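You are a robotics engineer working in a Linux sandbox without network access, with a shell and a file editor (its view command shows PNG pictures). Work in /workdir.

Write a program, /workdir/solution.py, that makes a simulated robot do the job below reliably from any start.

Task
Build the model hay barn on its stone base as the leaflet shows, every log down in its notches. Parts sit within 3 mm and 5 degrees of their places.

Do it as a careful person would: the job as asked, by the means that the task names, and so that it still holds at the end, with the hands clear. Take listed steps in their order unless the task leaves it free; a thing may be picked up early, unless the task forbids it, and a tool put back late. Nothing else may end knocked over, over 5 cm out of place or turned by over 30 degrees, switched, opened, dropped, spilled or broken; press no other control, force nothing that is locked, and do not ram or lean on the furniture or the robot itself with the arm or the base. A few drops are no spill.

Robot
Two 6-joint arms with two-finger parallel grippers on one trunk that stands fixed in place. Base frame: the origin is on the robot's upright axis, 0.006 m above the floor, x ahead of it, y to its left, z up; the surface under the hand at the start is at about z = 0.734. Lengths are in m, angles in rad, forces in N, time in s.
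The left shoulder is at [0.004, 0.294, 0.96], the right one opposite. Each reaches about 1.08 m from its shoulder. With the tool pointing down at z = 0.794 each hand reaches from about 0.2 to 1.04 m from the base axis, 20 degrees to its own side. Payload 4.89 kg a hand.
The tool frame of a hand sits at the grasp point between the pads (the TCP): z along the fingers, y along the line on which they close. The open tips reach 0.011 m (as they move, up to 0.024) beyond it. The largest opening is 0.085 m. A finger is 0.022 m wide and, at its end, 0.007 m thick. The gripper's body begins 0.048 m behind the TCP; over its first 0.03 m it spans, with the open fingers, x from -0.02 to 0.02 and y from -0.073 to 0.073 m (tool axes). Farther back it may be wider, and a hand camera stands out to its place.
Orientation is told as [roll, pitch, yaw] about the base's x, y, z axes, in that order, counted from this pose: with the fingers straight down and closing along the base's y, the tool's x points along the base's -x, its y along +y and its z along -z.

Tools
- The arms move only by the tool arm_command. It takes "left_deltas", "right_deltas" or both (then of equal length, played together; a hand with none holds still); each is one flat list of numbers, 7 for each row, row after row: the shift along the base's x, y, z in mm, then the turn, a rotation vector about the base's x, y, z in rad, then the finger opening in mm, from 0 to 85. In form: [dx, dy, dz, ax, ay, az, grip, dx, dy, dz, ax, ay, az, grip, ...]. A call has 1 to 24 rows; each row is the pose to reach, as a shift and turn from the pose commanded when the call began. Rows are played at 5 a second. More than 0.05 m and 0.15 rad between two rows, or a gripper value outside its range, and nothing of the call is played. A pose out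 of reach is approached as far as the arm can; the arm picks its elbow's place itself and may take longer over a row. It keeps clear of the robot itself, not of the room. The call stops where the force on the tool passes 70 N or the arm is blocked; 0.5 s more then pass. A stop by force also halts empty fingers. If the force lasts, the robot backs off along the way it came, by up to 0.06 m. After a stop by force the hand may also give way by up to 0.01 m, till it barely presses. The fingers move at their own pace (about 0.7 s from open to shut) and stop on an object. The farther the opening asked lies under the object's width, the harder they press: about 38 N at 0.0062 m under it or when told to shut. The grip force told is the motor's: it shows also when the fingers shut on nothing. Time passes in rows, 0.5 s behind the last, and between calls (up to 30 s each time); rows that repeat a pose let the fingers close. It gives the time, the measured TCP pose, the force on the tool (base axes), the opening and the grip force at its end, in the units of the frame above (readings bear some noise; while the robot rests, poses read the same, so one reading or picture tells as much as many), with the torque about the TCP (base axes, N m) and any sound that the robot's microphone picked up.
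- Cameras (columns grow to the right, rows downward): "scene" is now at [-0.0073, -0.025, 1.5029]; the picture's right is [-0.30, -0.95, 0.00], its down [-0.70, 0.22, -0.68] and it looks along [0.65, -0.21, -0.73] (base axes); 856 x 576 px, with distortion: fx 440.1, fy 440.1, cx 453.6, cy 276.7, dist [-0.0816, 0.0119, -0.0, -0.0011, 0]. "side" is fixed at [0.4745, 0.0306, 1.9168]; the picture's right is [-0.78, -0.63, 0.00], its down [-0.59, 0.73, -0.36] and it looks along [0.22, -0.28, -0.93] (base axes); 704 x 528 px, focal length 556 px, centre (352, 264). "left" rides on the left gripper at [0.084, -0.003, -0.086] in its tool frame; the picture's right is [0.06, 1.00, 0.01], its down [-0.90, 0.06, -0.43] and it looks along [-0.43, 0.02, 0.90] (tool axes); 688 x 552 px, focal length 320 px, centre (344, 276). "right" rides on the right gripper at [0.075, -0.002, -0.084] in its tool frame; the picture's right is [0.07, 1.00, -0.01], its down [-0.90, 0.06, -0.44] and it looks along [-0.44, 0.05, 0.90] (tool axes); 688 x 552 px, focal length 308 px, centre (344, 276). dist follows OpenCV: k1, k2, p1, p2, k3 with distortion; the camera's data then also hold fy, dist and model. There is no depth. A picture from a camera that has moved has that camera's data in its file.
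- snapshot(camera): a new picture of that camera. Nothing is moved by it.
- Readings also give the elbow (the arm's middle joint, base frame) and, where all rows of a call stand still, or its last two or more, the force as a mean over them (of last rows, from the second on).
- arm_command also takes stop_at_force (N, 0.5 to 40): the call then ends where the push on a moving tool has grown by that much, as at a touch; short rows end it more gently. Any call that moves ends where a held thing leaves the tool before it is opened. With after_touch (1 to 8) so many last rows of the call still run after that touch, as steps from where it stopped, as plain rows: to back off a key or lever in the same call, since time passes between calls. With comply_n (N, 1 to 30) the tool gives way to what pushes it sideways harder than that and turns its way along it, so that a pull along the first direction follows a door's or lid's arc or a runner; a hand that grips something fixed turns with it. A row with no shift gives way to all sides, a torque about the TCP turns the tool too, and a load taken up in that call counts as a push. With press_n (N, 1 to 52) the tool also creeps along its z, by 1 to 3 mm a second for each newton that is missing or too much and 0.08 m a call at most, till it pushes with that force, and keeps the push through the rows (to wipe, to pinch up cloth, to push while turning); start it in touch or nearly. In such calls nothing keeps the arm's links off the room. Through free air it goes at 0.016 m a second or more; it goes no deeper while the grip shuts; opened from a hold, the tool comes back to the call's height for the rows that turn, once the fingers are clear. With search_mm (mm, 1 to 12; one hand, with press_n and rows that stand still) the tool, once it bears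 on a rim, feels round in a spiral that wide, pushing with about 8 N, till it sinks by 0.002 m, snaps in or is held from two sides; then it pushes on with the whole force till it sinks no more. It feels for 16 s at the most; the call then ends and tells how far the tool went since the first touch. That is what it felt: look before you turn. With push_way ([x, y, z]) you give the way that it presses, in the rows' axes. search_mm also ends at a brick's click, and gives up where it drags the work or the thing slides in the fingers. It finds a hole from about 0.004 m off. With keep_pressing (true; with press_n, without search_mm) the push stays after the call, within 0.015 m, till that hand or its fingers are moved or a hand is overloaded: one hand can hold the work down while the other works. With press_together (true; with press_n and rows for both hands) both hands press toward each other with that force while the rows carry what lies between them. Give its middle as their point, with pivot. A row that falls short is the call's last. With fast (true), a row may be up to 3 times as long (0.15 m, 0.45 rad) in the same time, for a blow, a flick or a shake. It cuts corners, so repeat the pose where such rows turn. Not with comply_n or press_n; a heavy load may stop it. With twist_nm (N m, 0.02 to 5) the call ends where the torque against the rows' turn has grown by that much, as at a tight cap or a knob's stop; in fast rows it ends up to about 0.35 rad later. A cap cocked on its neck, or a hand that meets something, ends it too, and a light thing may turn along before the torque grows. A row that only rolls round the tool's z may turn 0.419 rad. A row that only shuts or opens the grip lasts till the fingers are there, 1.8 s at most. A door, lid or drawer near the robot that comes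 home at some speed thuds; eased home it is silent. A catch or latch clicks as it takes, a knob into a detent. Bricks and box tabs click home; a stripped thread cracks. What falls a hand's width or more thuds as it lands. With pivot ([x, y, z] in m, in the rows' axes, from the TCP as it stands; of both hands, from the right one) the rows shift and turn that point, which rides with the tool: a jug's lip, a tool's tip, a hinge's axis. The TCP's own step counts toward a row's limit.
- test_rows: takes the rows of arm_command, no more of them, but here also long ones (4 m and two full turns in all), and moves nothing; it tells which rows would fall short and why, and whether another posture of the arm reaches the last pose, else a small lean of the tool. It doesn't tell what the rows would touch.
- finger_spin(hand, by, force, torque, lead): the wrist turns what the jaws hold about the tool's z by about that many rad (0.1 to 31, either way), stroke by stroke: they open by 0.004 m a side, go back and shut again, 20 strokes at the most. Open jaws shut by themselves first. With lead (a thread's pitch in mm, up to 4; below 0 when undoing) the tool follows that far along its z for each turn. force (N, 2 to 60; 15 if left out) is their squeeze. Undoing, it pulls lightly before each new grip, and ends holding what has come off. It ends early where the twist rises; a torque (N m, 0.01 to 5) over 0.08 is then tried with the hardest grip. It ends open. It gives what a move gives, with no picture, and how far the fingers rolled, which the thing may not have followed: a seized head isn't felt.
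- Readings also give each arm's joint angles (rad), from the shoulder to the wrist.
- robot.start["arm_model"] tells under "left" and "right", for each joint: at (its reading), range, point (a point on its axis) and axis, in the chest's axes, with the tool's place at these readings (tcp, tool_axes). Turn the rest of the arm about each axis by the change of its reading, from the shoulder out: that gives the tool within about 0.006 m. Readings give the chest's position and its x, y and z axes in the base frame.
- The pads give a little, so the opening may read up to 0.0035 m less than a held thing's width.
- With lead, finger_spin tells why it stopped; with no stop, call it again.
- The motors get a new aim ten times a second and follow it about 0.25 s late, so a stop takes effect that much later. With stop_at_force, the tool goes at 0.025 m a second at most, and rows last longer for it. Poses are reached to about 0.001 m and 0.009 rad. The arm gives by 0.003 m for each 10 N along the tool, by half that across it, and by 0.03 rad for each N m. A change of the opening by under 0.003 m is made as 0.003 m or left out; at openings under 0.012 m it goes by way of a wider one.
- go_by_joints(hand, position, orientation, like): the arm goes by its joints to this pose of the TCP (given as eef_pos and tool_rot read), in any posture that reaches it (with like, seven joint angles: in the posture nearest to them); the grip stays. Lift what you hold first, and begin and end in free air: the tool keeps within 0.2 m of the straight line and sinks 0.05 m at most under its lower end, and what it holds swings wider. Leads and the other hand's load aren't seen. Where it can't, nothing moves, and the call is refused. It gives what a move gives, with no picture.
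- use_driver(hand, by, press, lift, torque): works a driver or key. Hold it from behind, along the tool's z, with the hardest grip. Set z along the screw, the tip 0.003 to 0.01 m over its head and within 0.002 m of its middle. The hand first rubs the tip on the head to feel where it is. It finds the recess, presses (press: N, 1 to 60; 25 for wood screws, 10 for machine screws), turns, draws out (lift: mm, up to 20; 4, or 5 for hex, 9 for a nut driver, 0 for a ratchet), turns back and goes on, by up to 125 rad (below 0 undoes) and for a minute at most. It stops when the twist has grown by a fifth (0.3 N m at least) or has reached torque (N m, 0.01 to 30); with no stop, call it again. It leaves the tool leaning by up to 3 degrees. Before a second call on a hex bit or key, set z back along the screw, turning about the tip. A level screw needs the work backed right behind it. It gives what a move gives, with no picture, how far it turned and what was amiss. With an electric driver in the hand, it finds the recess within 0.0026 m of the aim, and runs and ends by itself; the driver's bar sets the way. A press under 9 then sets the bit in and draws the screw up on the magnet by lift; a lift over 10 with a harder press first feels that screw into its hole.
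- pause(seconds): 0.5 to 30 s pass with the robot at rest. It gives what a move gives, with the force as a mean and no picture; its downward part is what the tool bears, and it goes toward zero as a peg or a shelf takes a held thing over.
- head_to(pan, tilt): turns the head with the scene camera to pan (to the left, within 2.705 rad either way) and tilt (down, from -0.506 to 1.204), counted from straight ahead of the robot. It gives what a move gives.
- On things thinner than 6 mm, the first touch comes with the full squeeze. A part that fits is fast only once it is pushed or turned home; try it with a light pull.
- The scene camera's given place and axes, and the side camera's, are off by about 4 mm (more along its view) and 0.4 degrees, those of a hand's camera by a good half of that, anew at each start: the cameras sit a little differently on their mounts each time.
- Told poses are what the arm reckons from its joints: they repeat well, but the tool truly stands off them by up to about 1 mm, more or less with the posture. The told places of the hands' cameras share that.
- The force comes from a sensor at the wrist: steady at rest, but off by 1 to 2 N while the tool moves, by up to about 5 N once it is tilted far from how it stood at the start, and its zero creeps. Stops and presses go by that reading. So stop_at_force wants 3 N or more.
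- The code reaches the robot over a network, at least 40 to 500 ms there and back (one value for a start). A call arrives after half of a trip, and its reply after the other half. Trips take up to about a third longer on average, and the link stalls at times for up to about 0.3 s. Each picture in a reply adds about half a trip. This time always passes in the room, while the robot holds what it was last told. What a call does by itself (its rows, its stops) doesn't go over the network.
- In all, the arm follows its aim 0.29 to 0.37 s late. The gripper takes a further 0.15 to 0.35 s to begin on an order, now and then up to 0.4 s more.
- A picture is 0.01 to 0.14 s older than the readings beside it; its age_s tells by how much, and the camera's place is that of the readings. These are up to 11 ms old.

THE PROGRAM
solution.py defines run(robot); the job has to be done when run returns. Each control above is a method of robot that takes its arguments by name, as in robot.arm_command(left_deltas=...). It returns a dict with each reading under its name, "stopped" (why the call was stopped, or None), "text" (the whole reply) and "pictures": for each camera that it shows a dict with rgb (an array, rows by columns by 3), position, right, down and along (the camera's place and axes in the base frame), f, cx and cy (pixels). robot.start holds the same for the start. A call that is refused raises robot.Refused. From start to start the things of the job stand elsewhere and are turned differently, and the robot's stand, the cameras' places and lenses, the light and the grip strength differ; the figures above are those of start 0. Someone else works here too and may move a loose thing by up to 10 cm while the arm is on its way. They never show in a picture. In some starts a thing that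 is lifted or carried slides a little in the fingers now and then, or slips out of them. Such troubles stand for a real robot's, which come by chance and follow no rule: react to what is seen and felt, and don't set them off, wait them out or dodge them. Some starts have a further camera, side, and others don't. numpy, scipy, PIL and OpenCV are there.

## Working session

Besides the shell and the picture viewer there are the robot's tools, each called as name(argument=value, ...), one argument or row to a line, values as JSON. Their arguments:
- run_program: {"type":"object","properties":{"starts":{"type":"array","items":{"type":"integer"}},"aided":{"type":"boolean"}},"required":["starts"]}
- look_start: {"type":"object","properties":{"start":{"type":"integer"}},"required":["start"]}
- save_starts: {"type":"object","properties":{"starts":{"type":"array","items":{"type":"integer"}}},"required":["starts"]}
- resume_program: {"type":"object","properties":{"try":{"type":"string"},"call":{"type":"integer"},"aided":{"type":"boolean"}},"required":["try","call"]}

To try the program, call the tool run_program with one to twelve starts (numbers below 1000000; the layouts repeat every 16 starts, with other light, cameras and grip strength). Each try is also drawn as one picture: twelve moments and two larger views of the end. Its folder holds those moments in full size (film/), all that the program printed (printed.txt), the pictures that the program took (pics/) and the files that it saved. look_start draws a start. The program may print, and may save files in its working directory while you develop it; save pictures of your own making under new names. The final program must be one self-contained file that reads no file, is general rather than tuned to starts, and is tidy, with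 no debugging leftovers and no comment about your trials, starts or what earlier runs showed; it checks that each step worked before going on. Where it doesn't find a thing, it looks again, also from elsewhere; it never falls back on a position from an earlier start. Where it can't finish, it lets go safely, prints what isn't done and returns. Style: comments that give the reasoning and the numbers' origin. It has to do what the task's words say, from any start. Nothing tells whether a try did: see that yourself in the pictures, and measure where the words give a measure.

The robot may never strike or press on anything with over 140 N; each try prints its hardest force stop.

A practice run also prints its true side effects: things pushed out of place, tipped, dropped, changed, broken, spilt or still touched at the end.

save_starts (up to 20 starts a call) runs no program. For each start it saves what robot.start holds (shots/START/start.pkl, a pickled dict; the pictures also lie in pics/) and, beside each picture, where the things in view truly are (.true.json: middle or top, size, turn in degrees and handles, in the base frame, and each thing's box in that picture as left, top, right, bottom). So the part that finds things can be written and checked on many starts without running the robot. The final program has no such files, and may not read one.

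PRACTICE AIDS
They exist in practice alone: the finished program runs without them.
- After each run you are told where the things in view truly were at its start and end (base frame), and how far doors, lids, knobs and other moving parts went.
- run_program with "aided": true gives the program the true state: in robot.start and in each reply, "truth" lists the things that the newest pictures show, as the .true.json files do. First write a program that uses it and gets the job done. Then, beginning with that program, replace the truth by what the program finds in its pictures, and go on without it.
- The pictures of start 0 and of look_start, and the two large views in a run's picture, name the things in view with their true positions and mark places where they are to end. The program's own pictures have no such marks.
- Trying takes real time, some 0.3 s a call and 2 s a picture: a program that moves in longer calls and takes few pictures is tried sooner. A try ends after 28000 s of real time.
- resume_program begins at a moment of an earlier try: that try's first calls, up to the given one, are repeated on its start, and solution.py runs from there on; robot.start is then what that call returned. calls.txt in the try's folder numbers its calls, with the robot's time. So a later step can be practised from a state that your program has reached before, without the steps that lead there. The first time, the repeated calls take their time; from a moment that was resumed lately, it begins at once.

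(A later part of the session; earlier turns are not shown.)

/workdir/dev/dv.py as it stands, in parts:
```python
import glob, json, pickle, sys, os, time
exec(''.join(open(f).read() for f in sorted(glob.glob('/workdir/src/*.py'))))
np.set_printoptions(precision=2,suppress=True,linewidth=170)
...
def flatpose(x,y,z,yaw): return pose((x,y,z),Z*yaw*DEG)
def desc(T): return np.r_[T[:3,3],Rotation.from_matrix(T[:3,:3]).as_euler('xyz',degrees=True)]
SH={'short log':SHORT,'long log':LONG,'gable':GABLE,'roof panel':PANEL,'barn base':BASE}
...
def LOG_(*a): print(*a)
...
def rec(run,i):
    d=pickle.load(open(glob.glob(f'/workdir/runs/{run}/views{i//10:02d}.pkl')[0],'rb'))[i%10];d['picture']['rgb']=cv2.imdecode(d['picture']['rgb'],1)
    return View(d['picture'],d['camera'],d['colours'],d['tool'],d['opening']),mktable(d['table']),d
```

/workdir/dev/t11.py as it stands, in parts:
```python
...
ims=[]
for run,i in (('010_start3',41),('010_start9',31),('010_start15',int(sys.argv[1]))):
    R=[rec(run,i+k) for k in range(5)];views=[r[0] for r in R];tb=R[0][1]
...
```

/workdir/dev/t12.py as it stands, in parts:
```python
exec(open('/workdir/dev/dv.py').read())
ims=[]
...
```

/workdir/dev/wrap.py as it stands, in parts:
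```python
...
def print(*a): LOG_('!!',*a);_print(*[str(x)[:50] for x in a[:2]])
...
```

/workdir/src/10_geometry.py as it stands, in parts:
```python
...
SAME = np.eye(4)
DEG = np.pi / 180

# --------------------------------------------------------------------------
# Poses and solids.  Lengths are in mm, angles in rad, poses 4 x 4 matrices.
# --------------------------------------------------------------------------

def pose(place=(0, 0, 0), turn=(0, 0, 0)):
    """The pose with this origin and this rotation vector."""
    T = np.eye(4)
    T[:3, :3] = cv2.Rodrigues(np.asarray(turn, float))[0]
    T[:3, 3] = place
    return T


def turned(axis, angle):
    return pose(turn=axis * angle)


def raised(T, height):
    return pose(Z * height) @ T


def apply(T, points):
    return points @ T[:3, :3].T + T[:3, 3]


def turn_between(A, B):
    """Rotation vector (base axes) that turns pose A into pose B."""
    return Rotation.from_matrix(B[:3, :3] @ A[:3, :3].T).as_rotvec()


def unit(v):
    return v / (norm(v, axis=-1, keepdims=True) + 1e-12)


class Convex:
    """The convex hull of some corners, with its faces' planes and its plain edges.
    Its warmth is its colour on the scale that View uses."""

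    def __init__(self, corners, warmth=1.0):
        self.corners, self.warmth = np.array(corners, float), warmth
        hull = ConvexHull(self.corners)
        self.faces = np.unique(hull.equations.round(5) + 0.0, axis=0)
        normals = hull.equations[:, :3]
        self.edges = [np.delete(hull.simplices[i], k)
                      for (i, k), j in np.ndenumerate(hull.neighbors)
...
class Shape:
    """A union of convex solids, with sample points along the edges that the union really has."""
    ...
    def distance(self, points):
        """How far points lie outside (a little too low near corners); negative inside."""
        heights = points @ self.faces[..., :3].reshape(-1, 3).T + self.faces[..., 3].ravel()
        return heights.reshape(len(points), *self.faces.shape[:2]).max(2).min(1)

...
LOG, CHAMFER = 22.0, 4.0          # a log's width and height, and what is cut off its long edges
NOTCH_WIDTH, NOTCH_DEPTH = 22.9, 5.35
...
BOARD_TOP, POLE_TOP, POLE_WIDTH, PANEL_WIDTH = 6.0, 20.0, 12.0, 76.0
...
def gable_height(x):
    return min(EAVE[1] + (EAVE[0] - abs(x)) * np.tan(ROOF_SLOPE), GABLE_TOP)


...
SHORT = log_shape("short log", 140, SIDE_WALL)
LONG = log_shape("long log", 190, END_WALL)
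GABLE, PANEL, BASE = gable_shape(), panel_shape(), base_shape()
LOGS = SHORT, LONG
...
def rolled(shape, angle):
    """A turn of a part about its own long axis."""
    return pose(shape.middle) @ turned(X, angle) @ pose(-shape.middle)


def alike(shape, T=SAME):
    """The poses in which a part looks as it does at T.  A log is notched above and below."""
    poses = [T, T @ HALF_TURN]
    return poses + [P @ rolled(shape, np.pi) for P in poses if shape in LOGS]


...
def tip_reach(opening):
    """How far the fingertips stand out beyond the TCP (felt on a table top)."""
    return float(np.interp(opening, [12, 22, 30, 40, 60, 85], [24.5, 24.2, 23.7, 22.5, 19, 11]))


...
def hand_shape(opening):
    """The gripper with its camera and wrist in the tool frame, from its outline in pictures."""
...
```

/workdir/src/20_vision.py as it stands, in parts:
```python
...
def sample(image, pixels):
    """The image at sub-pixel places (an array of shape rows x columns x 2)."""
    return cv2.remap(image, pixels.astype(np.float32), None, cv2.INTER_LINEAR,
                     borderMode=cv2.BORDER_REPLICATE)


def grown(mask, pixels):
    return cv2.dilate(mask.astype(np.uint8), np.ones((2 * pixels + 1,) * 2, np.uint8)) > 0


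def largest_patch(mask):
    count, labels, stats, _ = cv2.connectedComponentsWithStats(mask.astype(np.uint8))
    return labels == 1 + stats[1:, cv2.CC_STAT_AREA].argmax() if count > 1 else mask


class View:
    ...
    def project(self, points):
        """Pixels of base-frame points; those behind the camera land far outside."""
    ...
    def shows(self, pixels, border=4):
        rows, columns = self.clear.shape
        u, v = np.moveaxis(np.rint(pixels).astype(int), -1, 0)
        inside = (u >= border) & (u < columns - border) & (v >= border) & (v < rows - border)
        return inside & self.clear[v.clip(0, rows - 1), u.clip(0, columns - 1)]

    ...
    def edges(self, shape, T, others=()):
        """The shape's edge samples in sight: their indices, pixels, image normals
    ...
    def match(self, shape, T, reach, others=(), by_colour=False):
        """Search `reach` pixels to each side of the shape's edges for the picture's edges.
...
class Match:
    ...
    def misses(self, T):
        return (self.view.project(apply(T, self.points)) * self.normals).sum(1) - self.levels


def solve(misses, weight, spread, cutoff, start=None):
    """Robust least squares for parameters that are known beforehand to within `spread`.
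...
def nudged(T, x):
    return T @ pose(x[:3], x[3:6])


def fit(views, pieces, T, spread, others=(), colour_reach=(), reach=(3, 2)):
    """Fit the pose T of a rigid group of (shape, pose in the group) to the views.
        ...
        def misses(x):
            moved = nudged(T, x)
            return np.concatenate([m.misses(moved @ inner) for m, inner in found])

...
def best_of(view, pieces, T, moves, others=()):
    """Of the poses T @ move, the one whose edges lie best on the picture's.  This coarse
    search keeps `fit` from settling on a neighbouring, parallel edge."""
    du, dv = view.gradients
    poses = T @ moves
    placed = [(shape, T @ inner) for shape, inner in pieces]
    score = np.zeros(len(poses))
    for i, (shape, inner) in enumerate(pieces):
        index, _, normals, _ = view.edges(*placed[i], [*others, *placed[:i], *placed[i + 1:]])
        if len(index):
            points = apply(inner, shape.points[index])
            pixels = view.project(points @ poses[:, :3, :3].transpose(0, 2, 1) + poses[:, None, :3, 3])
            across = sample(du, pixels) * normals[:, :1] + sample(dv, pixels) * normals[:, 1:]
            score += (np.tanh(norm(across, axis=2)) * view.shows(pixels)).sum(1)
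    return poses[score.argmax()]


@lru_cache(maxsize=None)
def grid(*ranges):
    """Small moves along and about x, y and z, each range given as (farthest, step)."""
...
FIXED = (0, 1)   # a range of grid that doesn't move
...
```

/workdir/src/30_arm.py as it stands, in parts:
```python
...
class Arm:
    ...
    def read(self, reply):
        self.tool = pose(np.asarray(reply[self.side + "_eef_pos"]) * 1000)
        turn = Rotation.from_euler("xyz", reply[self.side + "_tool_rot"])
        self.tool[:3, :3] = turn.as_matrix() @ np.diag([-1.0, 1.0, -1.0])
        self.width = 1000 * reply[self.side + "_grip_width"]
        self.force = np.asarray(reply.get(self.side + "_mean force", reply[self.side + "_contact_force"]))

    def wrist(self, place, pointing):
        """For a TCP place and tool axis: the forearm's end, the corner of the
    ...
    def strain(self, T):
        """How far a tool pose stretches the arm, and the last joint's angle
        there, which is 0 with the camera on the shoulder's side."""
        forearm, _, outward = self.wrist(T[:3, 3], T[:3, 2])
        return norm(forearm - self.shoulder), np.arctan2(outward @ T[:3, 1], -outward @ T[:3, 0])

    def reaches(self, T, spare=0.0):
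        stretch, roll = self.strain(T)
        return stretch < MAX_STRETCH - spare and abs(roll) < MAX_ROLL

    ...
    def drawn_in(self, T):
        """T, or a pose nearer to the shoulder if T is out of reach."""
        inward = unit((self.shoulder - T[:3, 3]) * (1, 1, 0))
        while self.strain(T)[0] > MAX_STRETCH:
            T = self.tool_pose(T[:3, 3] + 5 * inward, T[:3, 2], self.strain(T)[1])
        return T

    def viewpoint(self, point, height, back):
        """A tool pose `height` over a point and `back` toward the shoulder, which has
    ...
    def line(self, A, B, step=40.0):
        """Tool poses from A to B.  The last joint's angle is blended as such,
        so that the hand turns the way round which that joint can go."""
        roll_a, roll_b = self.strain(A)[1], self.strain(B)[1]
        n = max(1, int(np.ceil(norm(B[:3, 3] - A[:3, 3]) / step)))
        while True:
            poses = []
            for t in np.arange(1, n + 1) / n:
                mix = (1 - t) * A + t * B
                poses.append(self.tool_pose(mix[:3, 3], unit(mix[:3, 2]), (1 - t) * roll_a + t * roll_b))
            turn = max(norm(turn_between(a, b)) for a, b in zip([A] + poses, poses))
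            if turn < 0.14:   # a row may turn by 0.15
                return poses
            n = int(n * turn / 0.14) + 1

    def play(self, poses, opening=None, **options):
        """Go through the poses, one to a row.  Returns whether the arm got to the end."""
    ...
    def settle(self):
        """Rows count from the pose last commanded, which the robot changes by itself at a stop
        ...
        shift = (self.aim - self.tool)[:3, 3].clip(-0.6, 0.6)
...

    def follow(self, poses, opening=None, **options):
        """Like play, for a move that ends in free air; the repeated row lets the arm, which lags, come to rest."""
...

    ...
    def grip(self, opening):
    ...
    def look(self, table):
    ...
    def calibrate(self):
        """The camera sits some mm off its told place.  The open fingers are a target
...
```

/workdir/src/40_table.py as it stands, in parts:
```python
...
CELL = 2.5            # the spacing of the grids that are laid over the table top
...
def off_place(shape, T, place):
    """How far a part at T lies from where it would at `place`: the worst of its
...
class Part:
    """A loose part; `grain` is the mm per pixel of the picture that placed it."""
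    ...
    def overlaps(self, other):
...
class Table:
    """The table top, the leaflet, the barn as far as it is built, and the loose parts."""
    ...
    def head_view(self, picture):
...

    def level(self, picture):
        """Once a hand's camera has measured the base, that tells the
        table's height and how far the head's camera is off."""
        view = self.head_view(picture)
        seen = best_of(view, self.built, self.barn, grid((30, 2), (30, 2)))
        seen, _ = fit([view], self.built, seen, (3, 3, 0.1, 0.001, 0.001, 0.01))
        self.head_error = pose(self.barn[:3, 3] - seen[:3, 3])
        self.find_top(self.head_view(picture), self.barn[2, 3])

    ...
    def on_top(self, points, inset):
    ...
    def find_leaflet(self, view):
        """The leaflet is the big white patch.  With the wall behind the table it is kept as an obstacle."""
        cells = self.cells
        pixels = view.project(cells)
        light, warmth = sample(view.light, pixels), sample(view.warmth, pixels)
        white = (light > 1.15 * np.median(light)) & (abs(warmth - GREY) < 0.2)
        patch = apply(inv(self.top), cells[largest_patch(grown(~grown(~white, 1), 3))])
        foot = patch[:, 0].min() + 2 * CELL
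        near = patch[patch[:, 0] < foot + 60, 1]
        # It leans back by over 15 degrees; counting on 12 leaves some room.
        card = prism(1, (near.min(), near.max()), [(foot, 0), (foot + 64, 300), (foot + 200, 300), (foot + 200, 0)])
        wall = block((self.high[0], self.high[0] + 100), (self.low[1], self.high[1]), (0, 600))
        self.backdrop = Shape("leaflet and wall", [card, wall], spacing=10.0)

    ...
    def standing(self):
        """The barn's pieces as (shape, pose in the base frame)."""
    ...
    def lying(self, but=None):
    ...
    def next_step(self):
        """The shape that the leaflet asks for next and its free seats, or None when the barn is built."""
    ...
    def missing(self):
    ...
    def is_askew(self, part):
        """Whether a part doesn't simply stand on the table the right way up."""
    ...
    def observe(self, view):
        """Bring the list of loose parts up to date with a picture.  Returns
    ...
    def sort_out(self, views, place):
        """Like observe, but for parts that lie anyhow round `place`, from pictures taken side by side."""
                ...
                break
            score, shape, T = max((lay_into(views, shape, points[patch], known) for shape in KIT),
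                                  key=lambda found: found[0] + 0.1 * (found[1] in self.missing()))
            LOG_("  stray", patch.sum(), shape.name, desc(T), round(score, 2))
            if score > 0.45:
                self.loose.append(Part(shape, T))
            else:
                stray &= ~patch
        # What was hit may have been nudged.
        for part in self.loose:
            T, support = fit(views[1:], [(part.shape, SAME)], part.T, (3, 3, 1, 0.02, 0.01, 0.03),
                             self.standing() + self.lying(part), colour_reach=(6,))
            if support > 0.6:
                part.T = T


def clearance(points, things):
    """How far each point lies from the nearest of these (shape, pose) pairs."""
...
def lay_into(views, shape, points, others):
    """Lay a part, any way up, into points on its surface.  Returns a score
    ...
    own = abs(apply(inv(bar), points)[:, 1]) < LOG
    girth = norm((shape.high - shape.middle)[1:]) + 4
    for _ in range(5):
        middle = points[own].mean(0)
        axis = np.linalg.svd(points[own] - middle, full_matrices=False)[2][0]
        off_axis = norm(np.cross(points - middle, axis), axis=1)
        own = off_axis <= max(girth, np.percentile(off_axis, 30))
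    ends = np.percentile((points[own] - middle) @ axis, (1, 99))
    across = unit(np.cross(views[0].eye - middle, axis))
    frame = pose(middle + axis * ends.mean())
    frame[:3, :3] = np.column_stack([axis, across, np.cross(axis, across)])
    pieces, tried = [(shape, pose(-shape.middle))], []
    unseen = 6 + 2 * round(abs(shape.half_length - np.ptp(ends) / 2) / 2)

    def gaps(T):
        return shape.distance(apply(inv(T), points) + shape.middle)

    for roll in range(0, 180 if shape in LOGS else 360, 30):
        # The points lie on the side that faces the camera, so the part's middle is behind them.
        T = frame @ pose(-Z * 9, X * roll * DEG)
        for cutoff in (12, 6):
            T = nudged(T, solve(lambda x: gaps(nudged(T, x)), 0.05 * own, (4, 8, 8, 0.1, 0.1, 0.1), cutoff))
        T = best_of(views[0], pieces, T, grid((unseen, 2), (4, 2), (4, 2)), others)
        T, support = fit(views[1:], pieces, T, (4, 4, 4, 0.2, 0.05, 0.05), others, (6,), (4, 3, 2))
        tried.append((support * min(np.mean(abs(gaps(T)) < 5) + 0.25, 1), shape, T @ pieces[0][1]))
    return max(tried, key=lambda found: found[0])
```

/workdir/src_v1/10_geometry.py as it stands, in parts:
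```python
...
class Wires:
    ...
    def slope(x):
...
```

View /workdir/v/a.png

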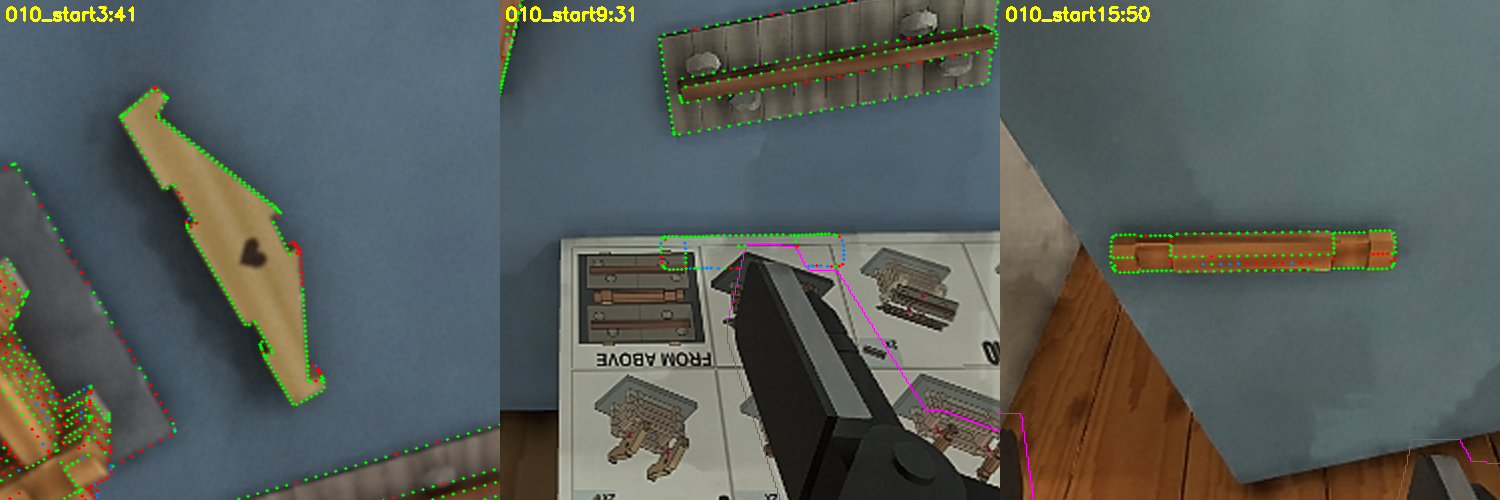

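```bash
cd /workdir && cat > dev/t13.py <<'E'
exec(open('/workdir/dev/dv.py').read())
import re
def sil(views,shape,T,others):
    e=[]
    for v in views:
        m=v.match(shape,T,4,others,True);e.append(np.minimum(abs(m.misses(T)),2)[m.weight>.5])
    return np.mean(np.concatenate(e))
def grad(views,shape,T,others):
    s=[]
    for v in views:
        i,px,n,rim=v.edges(shape,T,others);du,dv=v.gradients
        g=np.tanh(norm(sample(du,px[None])*n[:,:1]+sample(dv,px[None])*n[:,1:],axis=2))[0]
        notch=abs(abs(shape.points[i,0])-(44 if shape is SHORT else 66))<13
        s.append(g[notch])
    return np.mean(np.concatenate(s))
def test(views,shape,T0,others,sp):
    out=[]
    for r in (0,30,60,90,120,150):
        pcs=[(shape,pose(-shape.middle)@rolled(shape,r*DEG))]
        T,s=fit(views,pcs,T0@pose(shape.middle),sp,others,(6,),(3,2));T=T@pcs[0][1]
        out.append(f'{s:.2f}/{sil(views,shape,T,others):.2f}/{grad(views,shape,T,others):.2f}')
    print('  '.join(out))
for run,i,sh,p in (('010_start9',31,SHORT,(771.3,-469.4,-22.2)),('010_start15',50,LONG,(979,-697,68.8))):
    R=[rec(run,i+k) for k in range(5)];views=[r[0] for r in R];tb=R[0][1]
    test(views[1:],sh,flatpose(*p[:2],tb.height,p[2]),tb.standing()+tb.lying(),(4,4,4,.02,.05,.05))
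    for q in tb.loose:
        if q.shape in LOGS and len(views[0].edges(q.shape,q.T)[0])>80: test(views[1:],q.shape,q.T,tb.standing()+tb.lying(q),(4,4,4,.02,.05,.05))
print()
for run in ('010_start9','010_start3','010_start12'):
    L=open(f'runs/{run}/log.txt').read()
    for n,x,y,i in re.findall(r'(\w+ log) \w+ \(.*\) \[ *(\S+) +(\S+)\] .*\n +\[view (\d+)',L)[::3]:
        v,tb,d=rec(run,int(i));tb.observe(v);q=min(tb.loose,key=lambda q:norm(q.T[:2,3]-(float(x),float(y))))
        o=tb.standing()+tb.lying(q);T=best_of(v,[(q.shape,SAME)],q.T,grid((20,1),(10,1)),o)
        test([v],q.shape,T,o,(3,3,.5,.003,.003,.03))
E
OMP_NUM_THREADS=1 python dev/t13.py
```

```text
0.93/0.61/0.95  0.65/0.68/0.94  0.60/1.01/0.93  0.77/0.82/0.67  0.62/0.88/0.94  0.66/0.60/0.94
0.89/0.38/0.96  0.71/0.76/0.89  0.77/0.95/0.82  0.89/0.49/0.91  0.89/0.35/0.89  0.91/0.59/0.91
0.96/0.66/0.97  0.82/0.70/0.94  0.76/0.66/0.93  0.95/0.69/0.92  0.75/1.09/0.74  0.64/1.04/0.77
0.84/0.44/0.89  0.79/1.11/0.90  0.80/0.59/0.93  0.71/0.79/0.91  0.69/1.19/0.85  0.71/0.73/0.92
0.88/0.50/0.94  0.70/0.78/0.94  0.63/1.25/0.80  0.79/0.73/0.93  0.81/0.49/0.92  0.72/1.19/0.92

0.93/0.87/0.94  0.32/1.19/0.96  0.60/1.32/0.73  0.79/0.86/0.58  0.61/1.35/0.79  0.37/1.19/0.95
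0.89/1.07/0.95  0.35/1.31/0.89  0.47/1.29/0.85  0.78/1.21/0.62  0.40/1.18/0.79  0.42/1.27/0.90
0.94/0.74/0.91  0.44/1.26/0.78  0.51/1.13/0.71  0.78/0.72/0.54  0.58/1.14/0.70  0.32/1.21/0.88
0.93/0.72/0.85  0.38/1.24/0.83  0.57/1.14/0.73  0.80/0.75/0.58  0.52/1.18/0.69  0.37/1.12/0.80
0.98/0.74/0.96  0.44/1.27/0.90  0.63/1.18/0.78  0.83/0.85/0.65  0.59/1.19/0.76  0.48/1.21/0.89
0.95/1.14/0.95  0.46/1.18/0.90  0.44/1.28/0.81  0.81/1.10/0.70  0.52/1.15/0.78  0.40/1.13/0.96
0.96/1.12/0.95  0.46/1.19/0.91  0.44/1.30/0.87  0.78/1.11/0.64  0.46/1.34/0.83  0.45/1.06/0.93
0.91/0.96/0.97  0.40/1.18/0.94  0.59/1.26/0.82  0.79/1.00/0.62  0.51/1.41/0.85  0.40/1.12/0.92
0.97/0.85/0.93  0.33/1.18/0.88  0.42/1.39/0.69  0.85/0.93/0.57  0.61/1.28/0.68  0.45/1.27/0.83
0.93/0.86/0.90  0.32/1.17/0.76  0.48/1.30/0.69  0.79/0.87/0.59  0.50/1.35/0.62  0.40/1.30/0.82
0.90/0.81/0.96  0.38/1.21/0.86  0.49/1.43/0.74  0.75/0.86/0.57  0.38/1.48/0.72  0.40/1.33/0.84
0.89/0.85/0.93  0.28/1.29/0.84  0.33/1.35/0.70  0.71/0.85/0.59  0.47/1.13/0.68  0.29/1.28/0.90
0.93/1.07/0.97  0.35/1.18/0.79  0.47/1.19/0.75  0.76/1.19/0.60  0.46/1.19/0.63  0.44/1.27/0.80
0.89/0.89/0.95  0.39/1.21/0.93  0.59/1.30/0.82  0.76/1.00/0.66  0.40/1.23/0.74  0.46/1.18/0.89
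0.93/0.95/0.90  0.33/1.17/0.90  0.52/1.24/0.78  0.84/0.86/0.57  0.47/1.30/0.91  0.37/1.28/0.90
```

```bash
cd /workdir && cat > dev/ed.py <<'E'
def sub(f,a,b,n=1):
    s=open(f).read(); assert a in s,(f,a); open(f,'w').write(s.replace(a,b,n))
def between(f,a,b,new):
    s=open(f).read(); i=s.index(a); j=s.index(b,i) if b else len(s); open(f,'w').write(s[:i]+new+s[j:])
G,V,A,T,P,J=['/workdir/src/'+n+'.py' for n in ('10_geometry','20_vision','30_arm','40_table','50_plan','60_job')]
E
python - <<'E'
exec(open('dev/ed.py').read())
sub(T,"foot = patch[:, 0].min() + 2 * CELL","foot = patch[:, 0].min() - CELL")
sub(T,'''    across = unit(np.cross(views[0].eye - middle, axis))
''','''    across = unit(np.cross(Z, axis))
''')
between(T,"    for roll in range(0, 180 if",None,'''    # The points lie on the side that faces the camera, so the part's middle is behind them.
    frame[:3, 3] += 9 * unit(middle - views[0].eye)
    for roll in range(0, 180 if shape in LOGS else 360, 30):
        # Things come to rest on a face far more often than on an edge.
        on_face = roll % 90 == 0
        free, T = 0.01 if on_face else 0.2, frame @ turned(X, roll * DEG)
        for cutoff in (12, 6):
            T = nudged(T, solve(lambda x: gaps(nudged(T, x)), 0.05 * own, (4, 8, 8, free, 0.1, 0.1), cutoff))
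        T = best_of(views[0], pieces, T, grid((unseen, 2), (4, 2), (4, 2)), others)
        T, support = fit(views[1:], pieces, T, (4, 4, 4, free, 0.05, 0.05), others, (6,), (4, 3, 2))
        score = support * min(np.mean(abs(gaps(T)) < 5) + 0.25, 1) * (1 if on_face else 0.88)
        tried.append((score, shape, T @ pieces[0][1]))
    return max(tried, key=lambda found: found[0])
''')
between(T,"        while True:\n            known","        # What was hit","""        while self.missing():
            known = self.standing() + self.lying()
            stray[stray] = clearance(points[stray], known) > 7
            patch = largest_patch(stray & grown(~grown(~stray, 2), 4))
            if patch.sum() * (CELL / 2) ** 2 < 900:
                break
            warmth = np.median(sample(views[0].warmth, views[0].project(points))[patch])
            found = [lay_into(views, shape, points[patch], known) for shape in self.missing()
                     if abs(shape.solids[0].warmth - warmth) < 0.35]
            score, shape, T = max(found, key=lambda entry: entry[0], default=(0, None, None))
            LOG_("  stray", patch.sum(), round(warmth, 2), found and (shape.name, desc(T), round(score, 2)))
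            if score > 0.45:
                self.loose.append(Part(shape, T))
            else:
                stray &= ~patch
""")
open(P,'w').write('''

# --------------------------------------------------------------------------
# Planning: which hand takes which part how, and along which way
# --------------------------------------------------------------------------

HOVER = 60.0   # lifted by this much, a part or a fingertip passes over a gable on the table
OVER_SEAT = 25.0


def hold_of(shape, face, offset):
    """How deep the fingertips may go (as y and z on the part) and how wide the part is between
    them.  They come from `face`, counted in quarter turns from the part's top, and end a few
    mm short of what the part may be lying on."""
    if shape is PANEL:
        return [((0, BOARD_TOP + 2.5), POLE_WIDTH), ((22 * face, BOARD_TOP / 2), BOARD_TOP),
                ((0, 4), PANEL_WIDTH)][abs(face)]
    height = gable_height(offset) if shape is GABLE else LOG
    return [((0, max(3.5, height - 28)), LOG), (((3.5 - LOG / 2) * face, height / 2), height),
            ((0, min(height - 6, 26)), LOG)][abs(face)]


class Grasp:
    """A way to hold a part: `offset` along it, the tool pitched along it (the
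    camera's side up if above 0), or rolled across it to reach farther."""

    def __init__(self, shape, face, offset, pitch, roll):
        tip, self.width = hold_of(shape, face, offset)
        self.face = face
        # 5 mm to spare on each side still lets a finger into the 20 mm between neighbours.
        self.opening = min(round(self.width * (1 + abs(roll) / 2) + 10), 85)
        self.cost = abs(offset) / 25 + abs(pitch) / (15 * DEG) + abs(roll) / (2.5 * DEG)
        # The pads bear 8 mm from their tips, and are 22 mm wide.
        pad = pose((offset, *tip), -X * face * np.pi / 2) @ pose(Z * (8 * np.cos(pitch) + 11 * abs(np.sin(pitch))))
        tool = turned(Y, np.pi + pitch) @ pose(Z * (8 - tip_reach(self.width)))
        # Rolled, the lower finger needs room.
        self.tool = pad @ pose(Z * (self.opening / 2 + 5) * abs(np.sin(roll)), X * roll) @ tool
        self.params = face, offset, round(pitch / DEG), round(roll / DEG)  # LOG_


@lru_cache(maxsize=None)
def grasps(shape, faces=(0,), rolls=(0,)):
    """The grasps of a part, the plainest first."""
    def offsets(face):
        # They keep off the notches and the panel's stones.  A gable that
        # lies flat has only the two horns beside its top notch to bear on.
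        if shape is GABLE and face % 2:
            return -12, 12
        half = {SHORT: (9, 18, 60), LONG: (20, 40, 84), GABLE: (18, 36, 60), PANEL: (14, 28)}[shape]
        return 0, *half, *np.negative(half)

    return sorted((Grasp(shape, face, offset, pitch * DEG, roll * DEG)
                   for face in faces for offset in offsets(face)
                   for pitch in range(-32, 49, 8) for roll in rolls), key=lambda grasp: grasp.cost)


def backed_off(T, distance):
    """A tool pose drawn back between the open fingers, as steeply upward as that allows."""
    return pose(distance * unit(Z - T[2, 1] * T[:3, 1])) @ T


def too_close(a, A, b, B, margin):
    if norm(apply(A, a.middle) - apply(B, b.middle)) > a.radius + b.radius + margin:
        return False
    relative = inv(B) @ A
    for one, other, T in ((a, b, relative), (b, a, inv(relative))):
        points = apply(T, one.points)
        points = points[((points > other.low - margin) & (points < other.high + margin)).all(1)]
        if len(points) and other.distance(points).min() < margin:
            return True
    return False


class Move:
    """One carry: an arm takes `part`, seen as being at pose `start`, and lets it go at pose `end`
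    on the barn's `seat`.  Without a seat it is set down on the table, the right way up."""

    def __init__(self, arm, grasp, part, start, end=None, seat=None):
        self.arm, self.grasp, self.part, self.start, self.end, self.seat = arm, grasp, part, start, end, seat

    def cost(self):
        strains = [self.arm.strain(T @ self.grasp.tool) for T in (self.start, self.end)]
        return (norm((self.end - self.start)[:3, 3]) / 250
                + sum(roll ** 2 / 8 + max(stretch - 780, 0) / 40 for stretch, roll in strains))


class Planner:
    def __init__(self, table, arms):
        self.table, self.arms = table, arms
        self.failed = []   # tool poses at which a grasp didn't work

    def other(self, arm):
        return self.arms[arm is self.arms[0]]

    def obstacles(self, but=None):
        table = self.table
        return [*table.standing()[::-1], (table.backdrop, table.top), *table.lying(but)]

    def is_clear(self, arm, T, opening, obstacles, margin, load=None):
        """Whether the hand at T, its load and the wrist keep off the table and the obstacles."""
        bodies = [(hand_shape(round(opening)), T)] + ([(load[0], T @ load[1])] if load else [])
        if any(apply(P, shape.corners)[:, 2].min() < self.table.height + margin for shape, P in bodies):
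            return False
        forearm, corner, outward = arm.wrist(T[:3, 3], T[:3, 2])
        links = np.array([0.8 * forearm + 0.2 * arm.shoulder, forearm, (forearm + corner) / 2,
                          corner - 25 * outward, corner + 50 * outward])
        room = 60 + margin   # the wrist's housings are 100 to 120 mm thick
        return links[:, 2].min() > self.table.height + room and not any(
            shape.distance(apply(inv(P), links)).min() < room
            or any(too_close(*body, shape, P, margin) for body in bodies) for shape, P in obstacles)

    def can_stand(self, arm, T, opening, obstacles, approach=HOVER):
        """Whether the hand can come down to T with its fingers open."""
        poses = [T, backed_off(T, approach / 3), backed_off(T, approach)]
        return (T[2, 2] < -0.5 and arm.reaches(T) and arm.reaches(poses[-1])
                and not any(norm((T - failed) * (40, 40, 40, 1)) < 6 for failed in self.failed)
                and all(self.is_clear(arm, P, opening, obstacles, 1.5) for P in poses))

    def is_covered(self, part):
        return any(too_close(part.shape, raised(part.T, lift), *other, -2.5)
                   for lift in (12, 28, 44, 60) for other in self.table.standing() + self.table.lying(part))

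    def seatings(self, shape):
        """The ways (cost, arm, grasp, the part's pose, seat) to put such a part on the barn now."""
        wanted, seats = self.table.next_step()
        barn, obstacles, found = self.table.barn, self.obstacles(), []
        # A panel on the roof's far side may be out of reach at its slope.  It is then held
        # flatter and let go with its upper edge on the gables; it tips the last bit by itself.
        edge = pose(-Y * PANEL_WIDTH / 2)
        ways = sorted(((grasp.cost + flatter / 4, grasp, edge @ turned(X, flatter * DEG) @ inv(edge))
                       for grasp in grasps(shape) for flatter in ((0, 7, 14, 21) if shape is PANEL else (0,))),
                      key=lambda way: way[0])
        for cost, grasp, tilt in ways if shape is wanted else ():
            # A much more awkward way is worse than setting the part down to take it anew.
            if found and cost > found[0][0] + 2.2:
                break
            found += [(cost, arm, grasp, T, seat) for arm in self.arms for seat in seats
                      for T in alike(shape, barn @ seat @ tilt)[:2]
                      if self.can_stand(arm, T @ grasp.tool, grasp.opening, obstacles, OVER_SEAT)]
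        return found

    def next_move(self):
        """What to carry next, or None if nothing can be done."""
        table = self.table
        shape = table.next_step()[0]
        free = [part for part in table.loose if not self.is_covered(part)]
        wanted = [part for part in table.loose if part.shape is shape]
        # What has fallen on or against the barn must go first.  If no wanted
        # part can be taken, it may help to clear away one of its neighbours.
        on_barn = [part for part in free if table.is_askew(part)
                   and any(too_close(part.shape, part.T, *piece, 6) for piece in table.standing())]
        beside = [part for part in free if any(part is not other and too_close(
            part.shape, part.T, other.shape, other.T, 22) for other in wanted)]
        for parts in (on_barn, [part for part in wanted if part in free], beside):
            move = parts and (self.straight_to_seat([part for part in parts if part.shape is shape])
                              or self.to_table(parts, (0,)) or self.to_table(parts, (1, -1, 2)))
            if move:
                return move
        return None

    def straight_to_seat(self, parts):
        if not parts:
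            return None
        # These parts are no obstacle to their own seating.
        loose, self.table.loose = self.table.loose, [p for p in self.table.loose if [p] != parts]
        seatings, self.table.loose = self.seatings(parts[0].shape), loose
        moves = [(cost, Move(arm, grasp, part, start, end, seat)) for cost, arm, grasp, end, seat in seatings
                 for part in parts for start in alike(part.shape, part.T)[:2]]
        return next((move for _, move in sorted(moves, key=lambda entry: entry[0] + entry[1].cost())
                     if self.can_take(move)), None)

    def can_take(self, move):
        return self.can_stand(move.arm, move.start @ move.grasp.tool, move.grasp.opening, self.obstacles(move.part))

    def to_table(self, parts, faces):
        """Any way to take one of these parts by one of these faces."""
        moves = [Move(arm, grasp, part, start)
                 for part in parts for grasp in grasps(part.shape, faces, (0, -10, 10, -18, 18, -26, 26))
                 for arm in sorted(self.arms, key=lambda arm: norm(arm.shoulder - part.middle))
                 for start in alike(part.shape, part.T)[:2]]
        for move in sorted(moves, key=lambda move: move.grasp.cost):
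            load = move.part.shape, inv(move.grasp.tool)
            if self.can_take(move) and (not move.grasp.face or self.meeting(move.arm, load, move.grasp.opening)):
                return move
        return None

    def free_spot(self, arm, face):
        """A pose on the table for the part in this hand, with `face` up; if
        possible one from which it can be taken straight to its seat."""
        table, (shape, held), obstacles = self.table, arm.load, self.obstacles()
        now = arm.aim @ held
        resting = turned(Z, np.arctan2(now[1, 0], now[0, 0])) @ turned(X, face * np.pi / 2)
        resting = raised(resting, -apply(resting, shape.corners)[:, 2].min())
        places = table.cells[::16, ::16].reshape(-1, 3)
        detour = norm(places - now[:3, 3], axis=1) + 0.5 * norm(places - table.barn[:3, 3], axis=1)
        takers = list(dict.fromkeys(way[1:3] for way in self.seatings(shape) if not face))[:2]
        for choosy in (bool(takers), False):
            for place, turn in itertools.product(places[np.argsort(detour)], sorted(range(-150, 181, 30), key=abs)):
                T = pose(place, Z * turn * DEG) @ resting
                if not (arm.reaches(T @ inv(held), 15) and table.on_top(apply(T, shape.corners), 45).all()):
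                    continue
                handy = [(taker, P @ grasp.tool, grasp.opening) for taker, grasp in takers
                         for P in alike(shape, T)[:2] if taker.reaches(P @ grasp.tool, 25)]
                if ((handy or not choosy) and not any(too_close(shape, T, *other, 25) for other in obstacles)
                        and self.can_stand(arm, raised(T, 2) @ inv(held), arm.width + 14, obstacles)
                        and (not choosy or any(self.can_stand(*way, obstacles) for way in handy))):
                    return T
        return None

    def meeting(self, giver, load, opening):
        """A part that lay on its side or back is turned up by passing it to the other hand, which
        takes it from its top.  Returns that hand's grasp, its tool pose on the part, and a pose for
        the part at which the two hands come from above left and above right; or None."""
        (shape, held), taker, obstacles = load, self.other(giver), self.obstacles()
        giving = inv(held)
        middle = np.mean([arm.shoulder for arm in self.arms], 0) + 500 * X
        cells = self.table.cells[::24, ::24].reshape(-1, 3)
        places = sorted((cell + Z * height for cell in cells[self.table.on_top(cells, 110)]
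                         for height in (80, 130, 190) if norm((cell - middle)[:2]) < 280),
                        key=lambda place: place[2] + 0.3 * norm((place - middle)[:2]))
        pairs = ((grasp, P @ grasp.tool) for grasp in grasps(shape) for P in alike(shape))
        fitting = ((grasp, taking) for grasp, taking in pairs if -0.7 < giving[:3, 2] @ taking[:3, 2] < 0.3
                   and not any(too_close(hand_shape(opening), giving @ pose(-Z * a),
                                         hand_shape(grasp.opening), taking @ pose(-Z * b), 6)
                               for a, b in ((0, 0), (0, 25), (25, 0))))
        for grasp, taking in itertools.islice(fitting, 4):
            up, left = -unit(giving[:3, 2] + taking[:3, 2]), giver.sign * unit(taking[:3, 2] - giving[:3, 2])
            between = pose(shape.middle)
            between[:3, :3] = np.column_stack([np.cross(left, up), left, up])
            for place, turn in itertools.product(places, (0, -25, 25)):
                T = pose(place, Z * turn * DEG) @ inv(between)
                if (giver.reaches(T @ giving, 40) and taker.reaches(T @ taking, 40)
                        and self.is_clear(giver, T @ giving, opening, obstacles, 20, load)
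                        and self.is_clear(taker, T @ taking, grasp.opening, obstacles, 20)):
                    return grasp, taking, T
        return None

    def lookout(self, point, height):
        """The nearer arm, and a pose for it, well clear of everything, from which to look at a point."""
        arm = min(self.arms, key=lambda arm: norm(arm.shoulder - point))
        for back in range(20, 400, 20):
            T = arm.viewpoint(np.array([*point[:2], self.table.height]), height, back)
            if self.is_clear(arm, T, 85, self.obstacles(), 60):
                break
        return arm, T

    def way(self, arm, goal, opening):
        """Tool poses to the goal, or None: a straight line, lifted or drawn toward the robot
        where something is in the way.  A load is carried low, so that it can't fall far."""
        other, step = self.other(arm), 30 if arm.load else 40
        obstacles = self.obstacles() + [(hand_shape(round(other.width)), other.aim)]
        obstacles += [(other.load[0], other.aim @ other.load[1])] if other.load else []
        ends = arm.aim, goal
        if arm.load:
            ends = [raised(T, min(arm.aim[2, 3], goal[2, 3]) - T[2, 3]) for T in ends]
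        line = arm.line(*ends, step)[:-1]
        detours = sorted(itertools.product((0, 30, 60, 110), range(0, 330, 15)), key=lambda d: 3 * d[0] + d[1])

        def aside(T, back, up):
            return arm.drawn_in(pose(Z * up - back * self.table.top[:3, 0]) @ T)

        needed = []
        for T in line:
            # Near its two ends a way can't keep farther off than they are.
            margin = min(14, *(0.4 * norm((T - end)[:2, 3]) for end in ends))
            needed.append(next((d for d in detours if self.is_clear(
                arm, aside(T, *d), max(opening, arm.width), obstacles, margin, arm.load)), None))
            if needed[-1] is None:
                return None
        # The arm cuts corners, so a detour begins a step early and is ramped.
        needed = np.array([(0, (arm.aim - ends[0])[2, 3]), *needed, (0, (goal - ends[1])[2, 3])])
        index = np.arange(len(needed))
        ramp = step * np.maximum(abs(index[:, None] - index) - 1, 0)
        needed = (needed - ramp[..., None]).max(1)
        corners = [arm.aim, *(aside(T, *d) for T, d in zip([ends[0], *line, ends[1]], needed)), goal]
        return [T for A, B in zip(corners, corners[1:]) if norm(A - B) > 0.01
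                for T in arm.line(A, B, 1.2 * step)] + [goal]
''')
open(J,'w').write('''

# --------------------------------------------------------------------------
# The job
# --------------------------------------------------------------------------

TOUCH = 4.0       # N: just over the noise of a moving wrist sensor, and too little to shift the base
IN_PLACE = 2.2    # the task allows 3 mm; the rest is left for the error of measuring
LOOKOUT = 260.0   # from this height a hand's camera has a part and its surroundings in view
PATIENCE = 120    # steps of work; the barn takes 17 to 25 when nothing goes wrong


class Setback(Exception):
    """A step didn't work out.  With `place`, things there have to be looked at anew."""

    def __init__(self, message, place=None):
        super().__init__(message)
        self.place = place


class Builder:
    def __init__(self, robot):
        self.robot = robot
        self.arms = [Arm(robot, "left"), Arm(robot, "right")]
        self.table = self.planner = None
        self.grasps = {}         # how each arm last took hold of a part
        self.doubts = []         # places that have to be looked at anew
        self.tries = Counter()   # how often each seat has been tried

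    # ---- moving about

    def go(self, arm, goal, opening=None):
        opening = arm.opening if opening is None else opening
        way = self.planner.way(arm, goal, opening)
        arrived = way and arm.follow(way, opening)
        self.check_load(arm)
        if not arrived:
            raise Setback(f"the {arm.side} arm didn't get through")

    def travel(self, arm, goal, opening=None):
        self.park(self.planner.other(arm))
        self.go(arm, goal, opening)

    def park(self, arm):
        if norm(arm.aim - arm.rest) > 20:
            self.go(arm, arm.rest)

    def check_load(self, arm):
        if arm.load and arm.width < BOARD_TOP / 2:
            (shape, held), arm.load = arm.load, None
            LOG_("drop at", desc(arm.tool), "barn", desc(inv(self.table.barn) @ arm.tool))
            raise Setback(f"a {shape.name} slipped out", apply(arm.tool @ held, shape.middle))

    # ---- finding things

    def head_picture(self, pan):
        self.robot.head_to(pan=pan, tilt=0.8)
        return self.robot.snapshot(camera="scene")["pictures"]["scene"]

    def survey(self):
        """Find the table and the base.  Returns whether that worked."""
        for arm in self.arms:
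            calibrated = arm.calibrate()
            arm.move(arm.rest)
            if not (calibrated or arm.calibrate()):
                print(f"the {arm.side} camera doesn't make out its fingers; going by its told place")
        for pan in (-0.2, 0.1, -0.5):
            picture = self.head_picture(pan)
            self.table = Table(picture)
            self.planner = Planner(self.table, self.arms)
            if self.find_barn():
                self.table.level(picture)
                self.table.observe(self.table.head_view(picture))
                return True
            for arm in self.arms:
                self.park(arm)
        return False

    def look_at(self, point):
        arm, T = self.planner.lookout(point, LOOKOUT)
        self.travel(arm, T, opening=85)
        return arm, arm.look(self.table)

    def find_barn(self):
        """Measure from above where the barn stands.  Returns whether it was found."""
        table = self.table
        view = self.look_at(table.barn[:3, 3])[1]
        near = grid((27, 3), (27, 3), (20, 5), FIXED, FIXED, (4 * DEG, 2 * DEG))
        # Someone may have moved it by up to 10 cm.
        for moves in ([near], [grid((112, 4), (112, 4), FIXED, FIXED, FIXED, (30 * DEG, 3 * DEG)), near]):
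            T = table.barn
            for batch in moves:
                T = best_of(view, table.built, T, batch)
            T, support = fit([view], table.built, T, (3, 3, 5, 0.002, 0.002, 0.03), reach=(5, 3, 2))
            LOG_("base", desc(T), round(support, 2))
            if support > 0.65:
                table.barn = level(T)
                return True
        return False

    def take_stock(self):
        """See every part from near, and look all over the table for any that are still missing."""
        table, seen_from = self.table, []
        cells = table.cells
        spots = [cells[int(i * len(cells)), int(j * cells.shape[1])]
                 for j in (0.87, 0.62, 0.38, 0.13) for i in (0.75, 0.47, 0.18)]
        while True:
            coarse = [part.middle for part in table.loose if part.grain > 1.6]
            to_see = [place for place in coarse if all(norm((place - p)[:2]) > 40 for p in seen_from)]
            if to_see:
                # From left to right, so that each arm comes out only once.
                first = max(to_see, key=lambda place: place[1])
                place = np.mean([place for place in to_see if norm(place - first) < 250], 0)
                place = first if any(norm(place - p) < 40 for p in seen_from) else place
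            elif table.missing() and spots:
                place = spots.pop(0)
            else:
                return
            seen_from.append(place)
            puzzling = table.observe(self.look_at(place)[1])
            LOG_("stock", place, len(coarse), len(table.loose), puzzling)
            for odd in puzzling:
                if table.missing() and not to_see and norm((odd - place)[:2]) < 220:
                    self.study(odd)

    def study(self, place):
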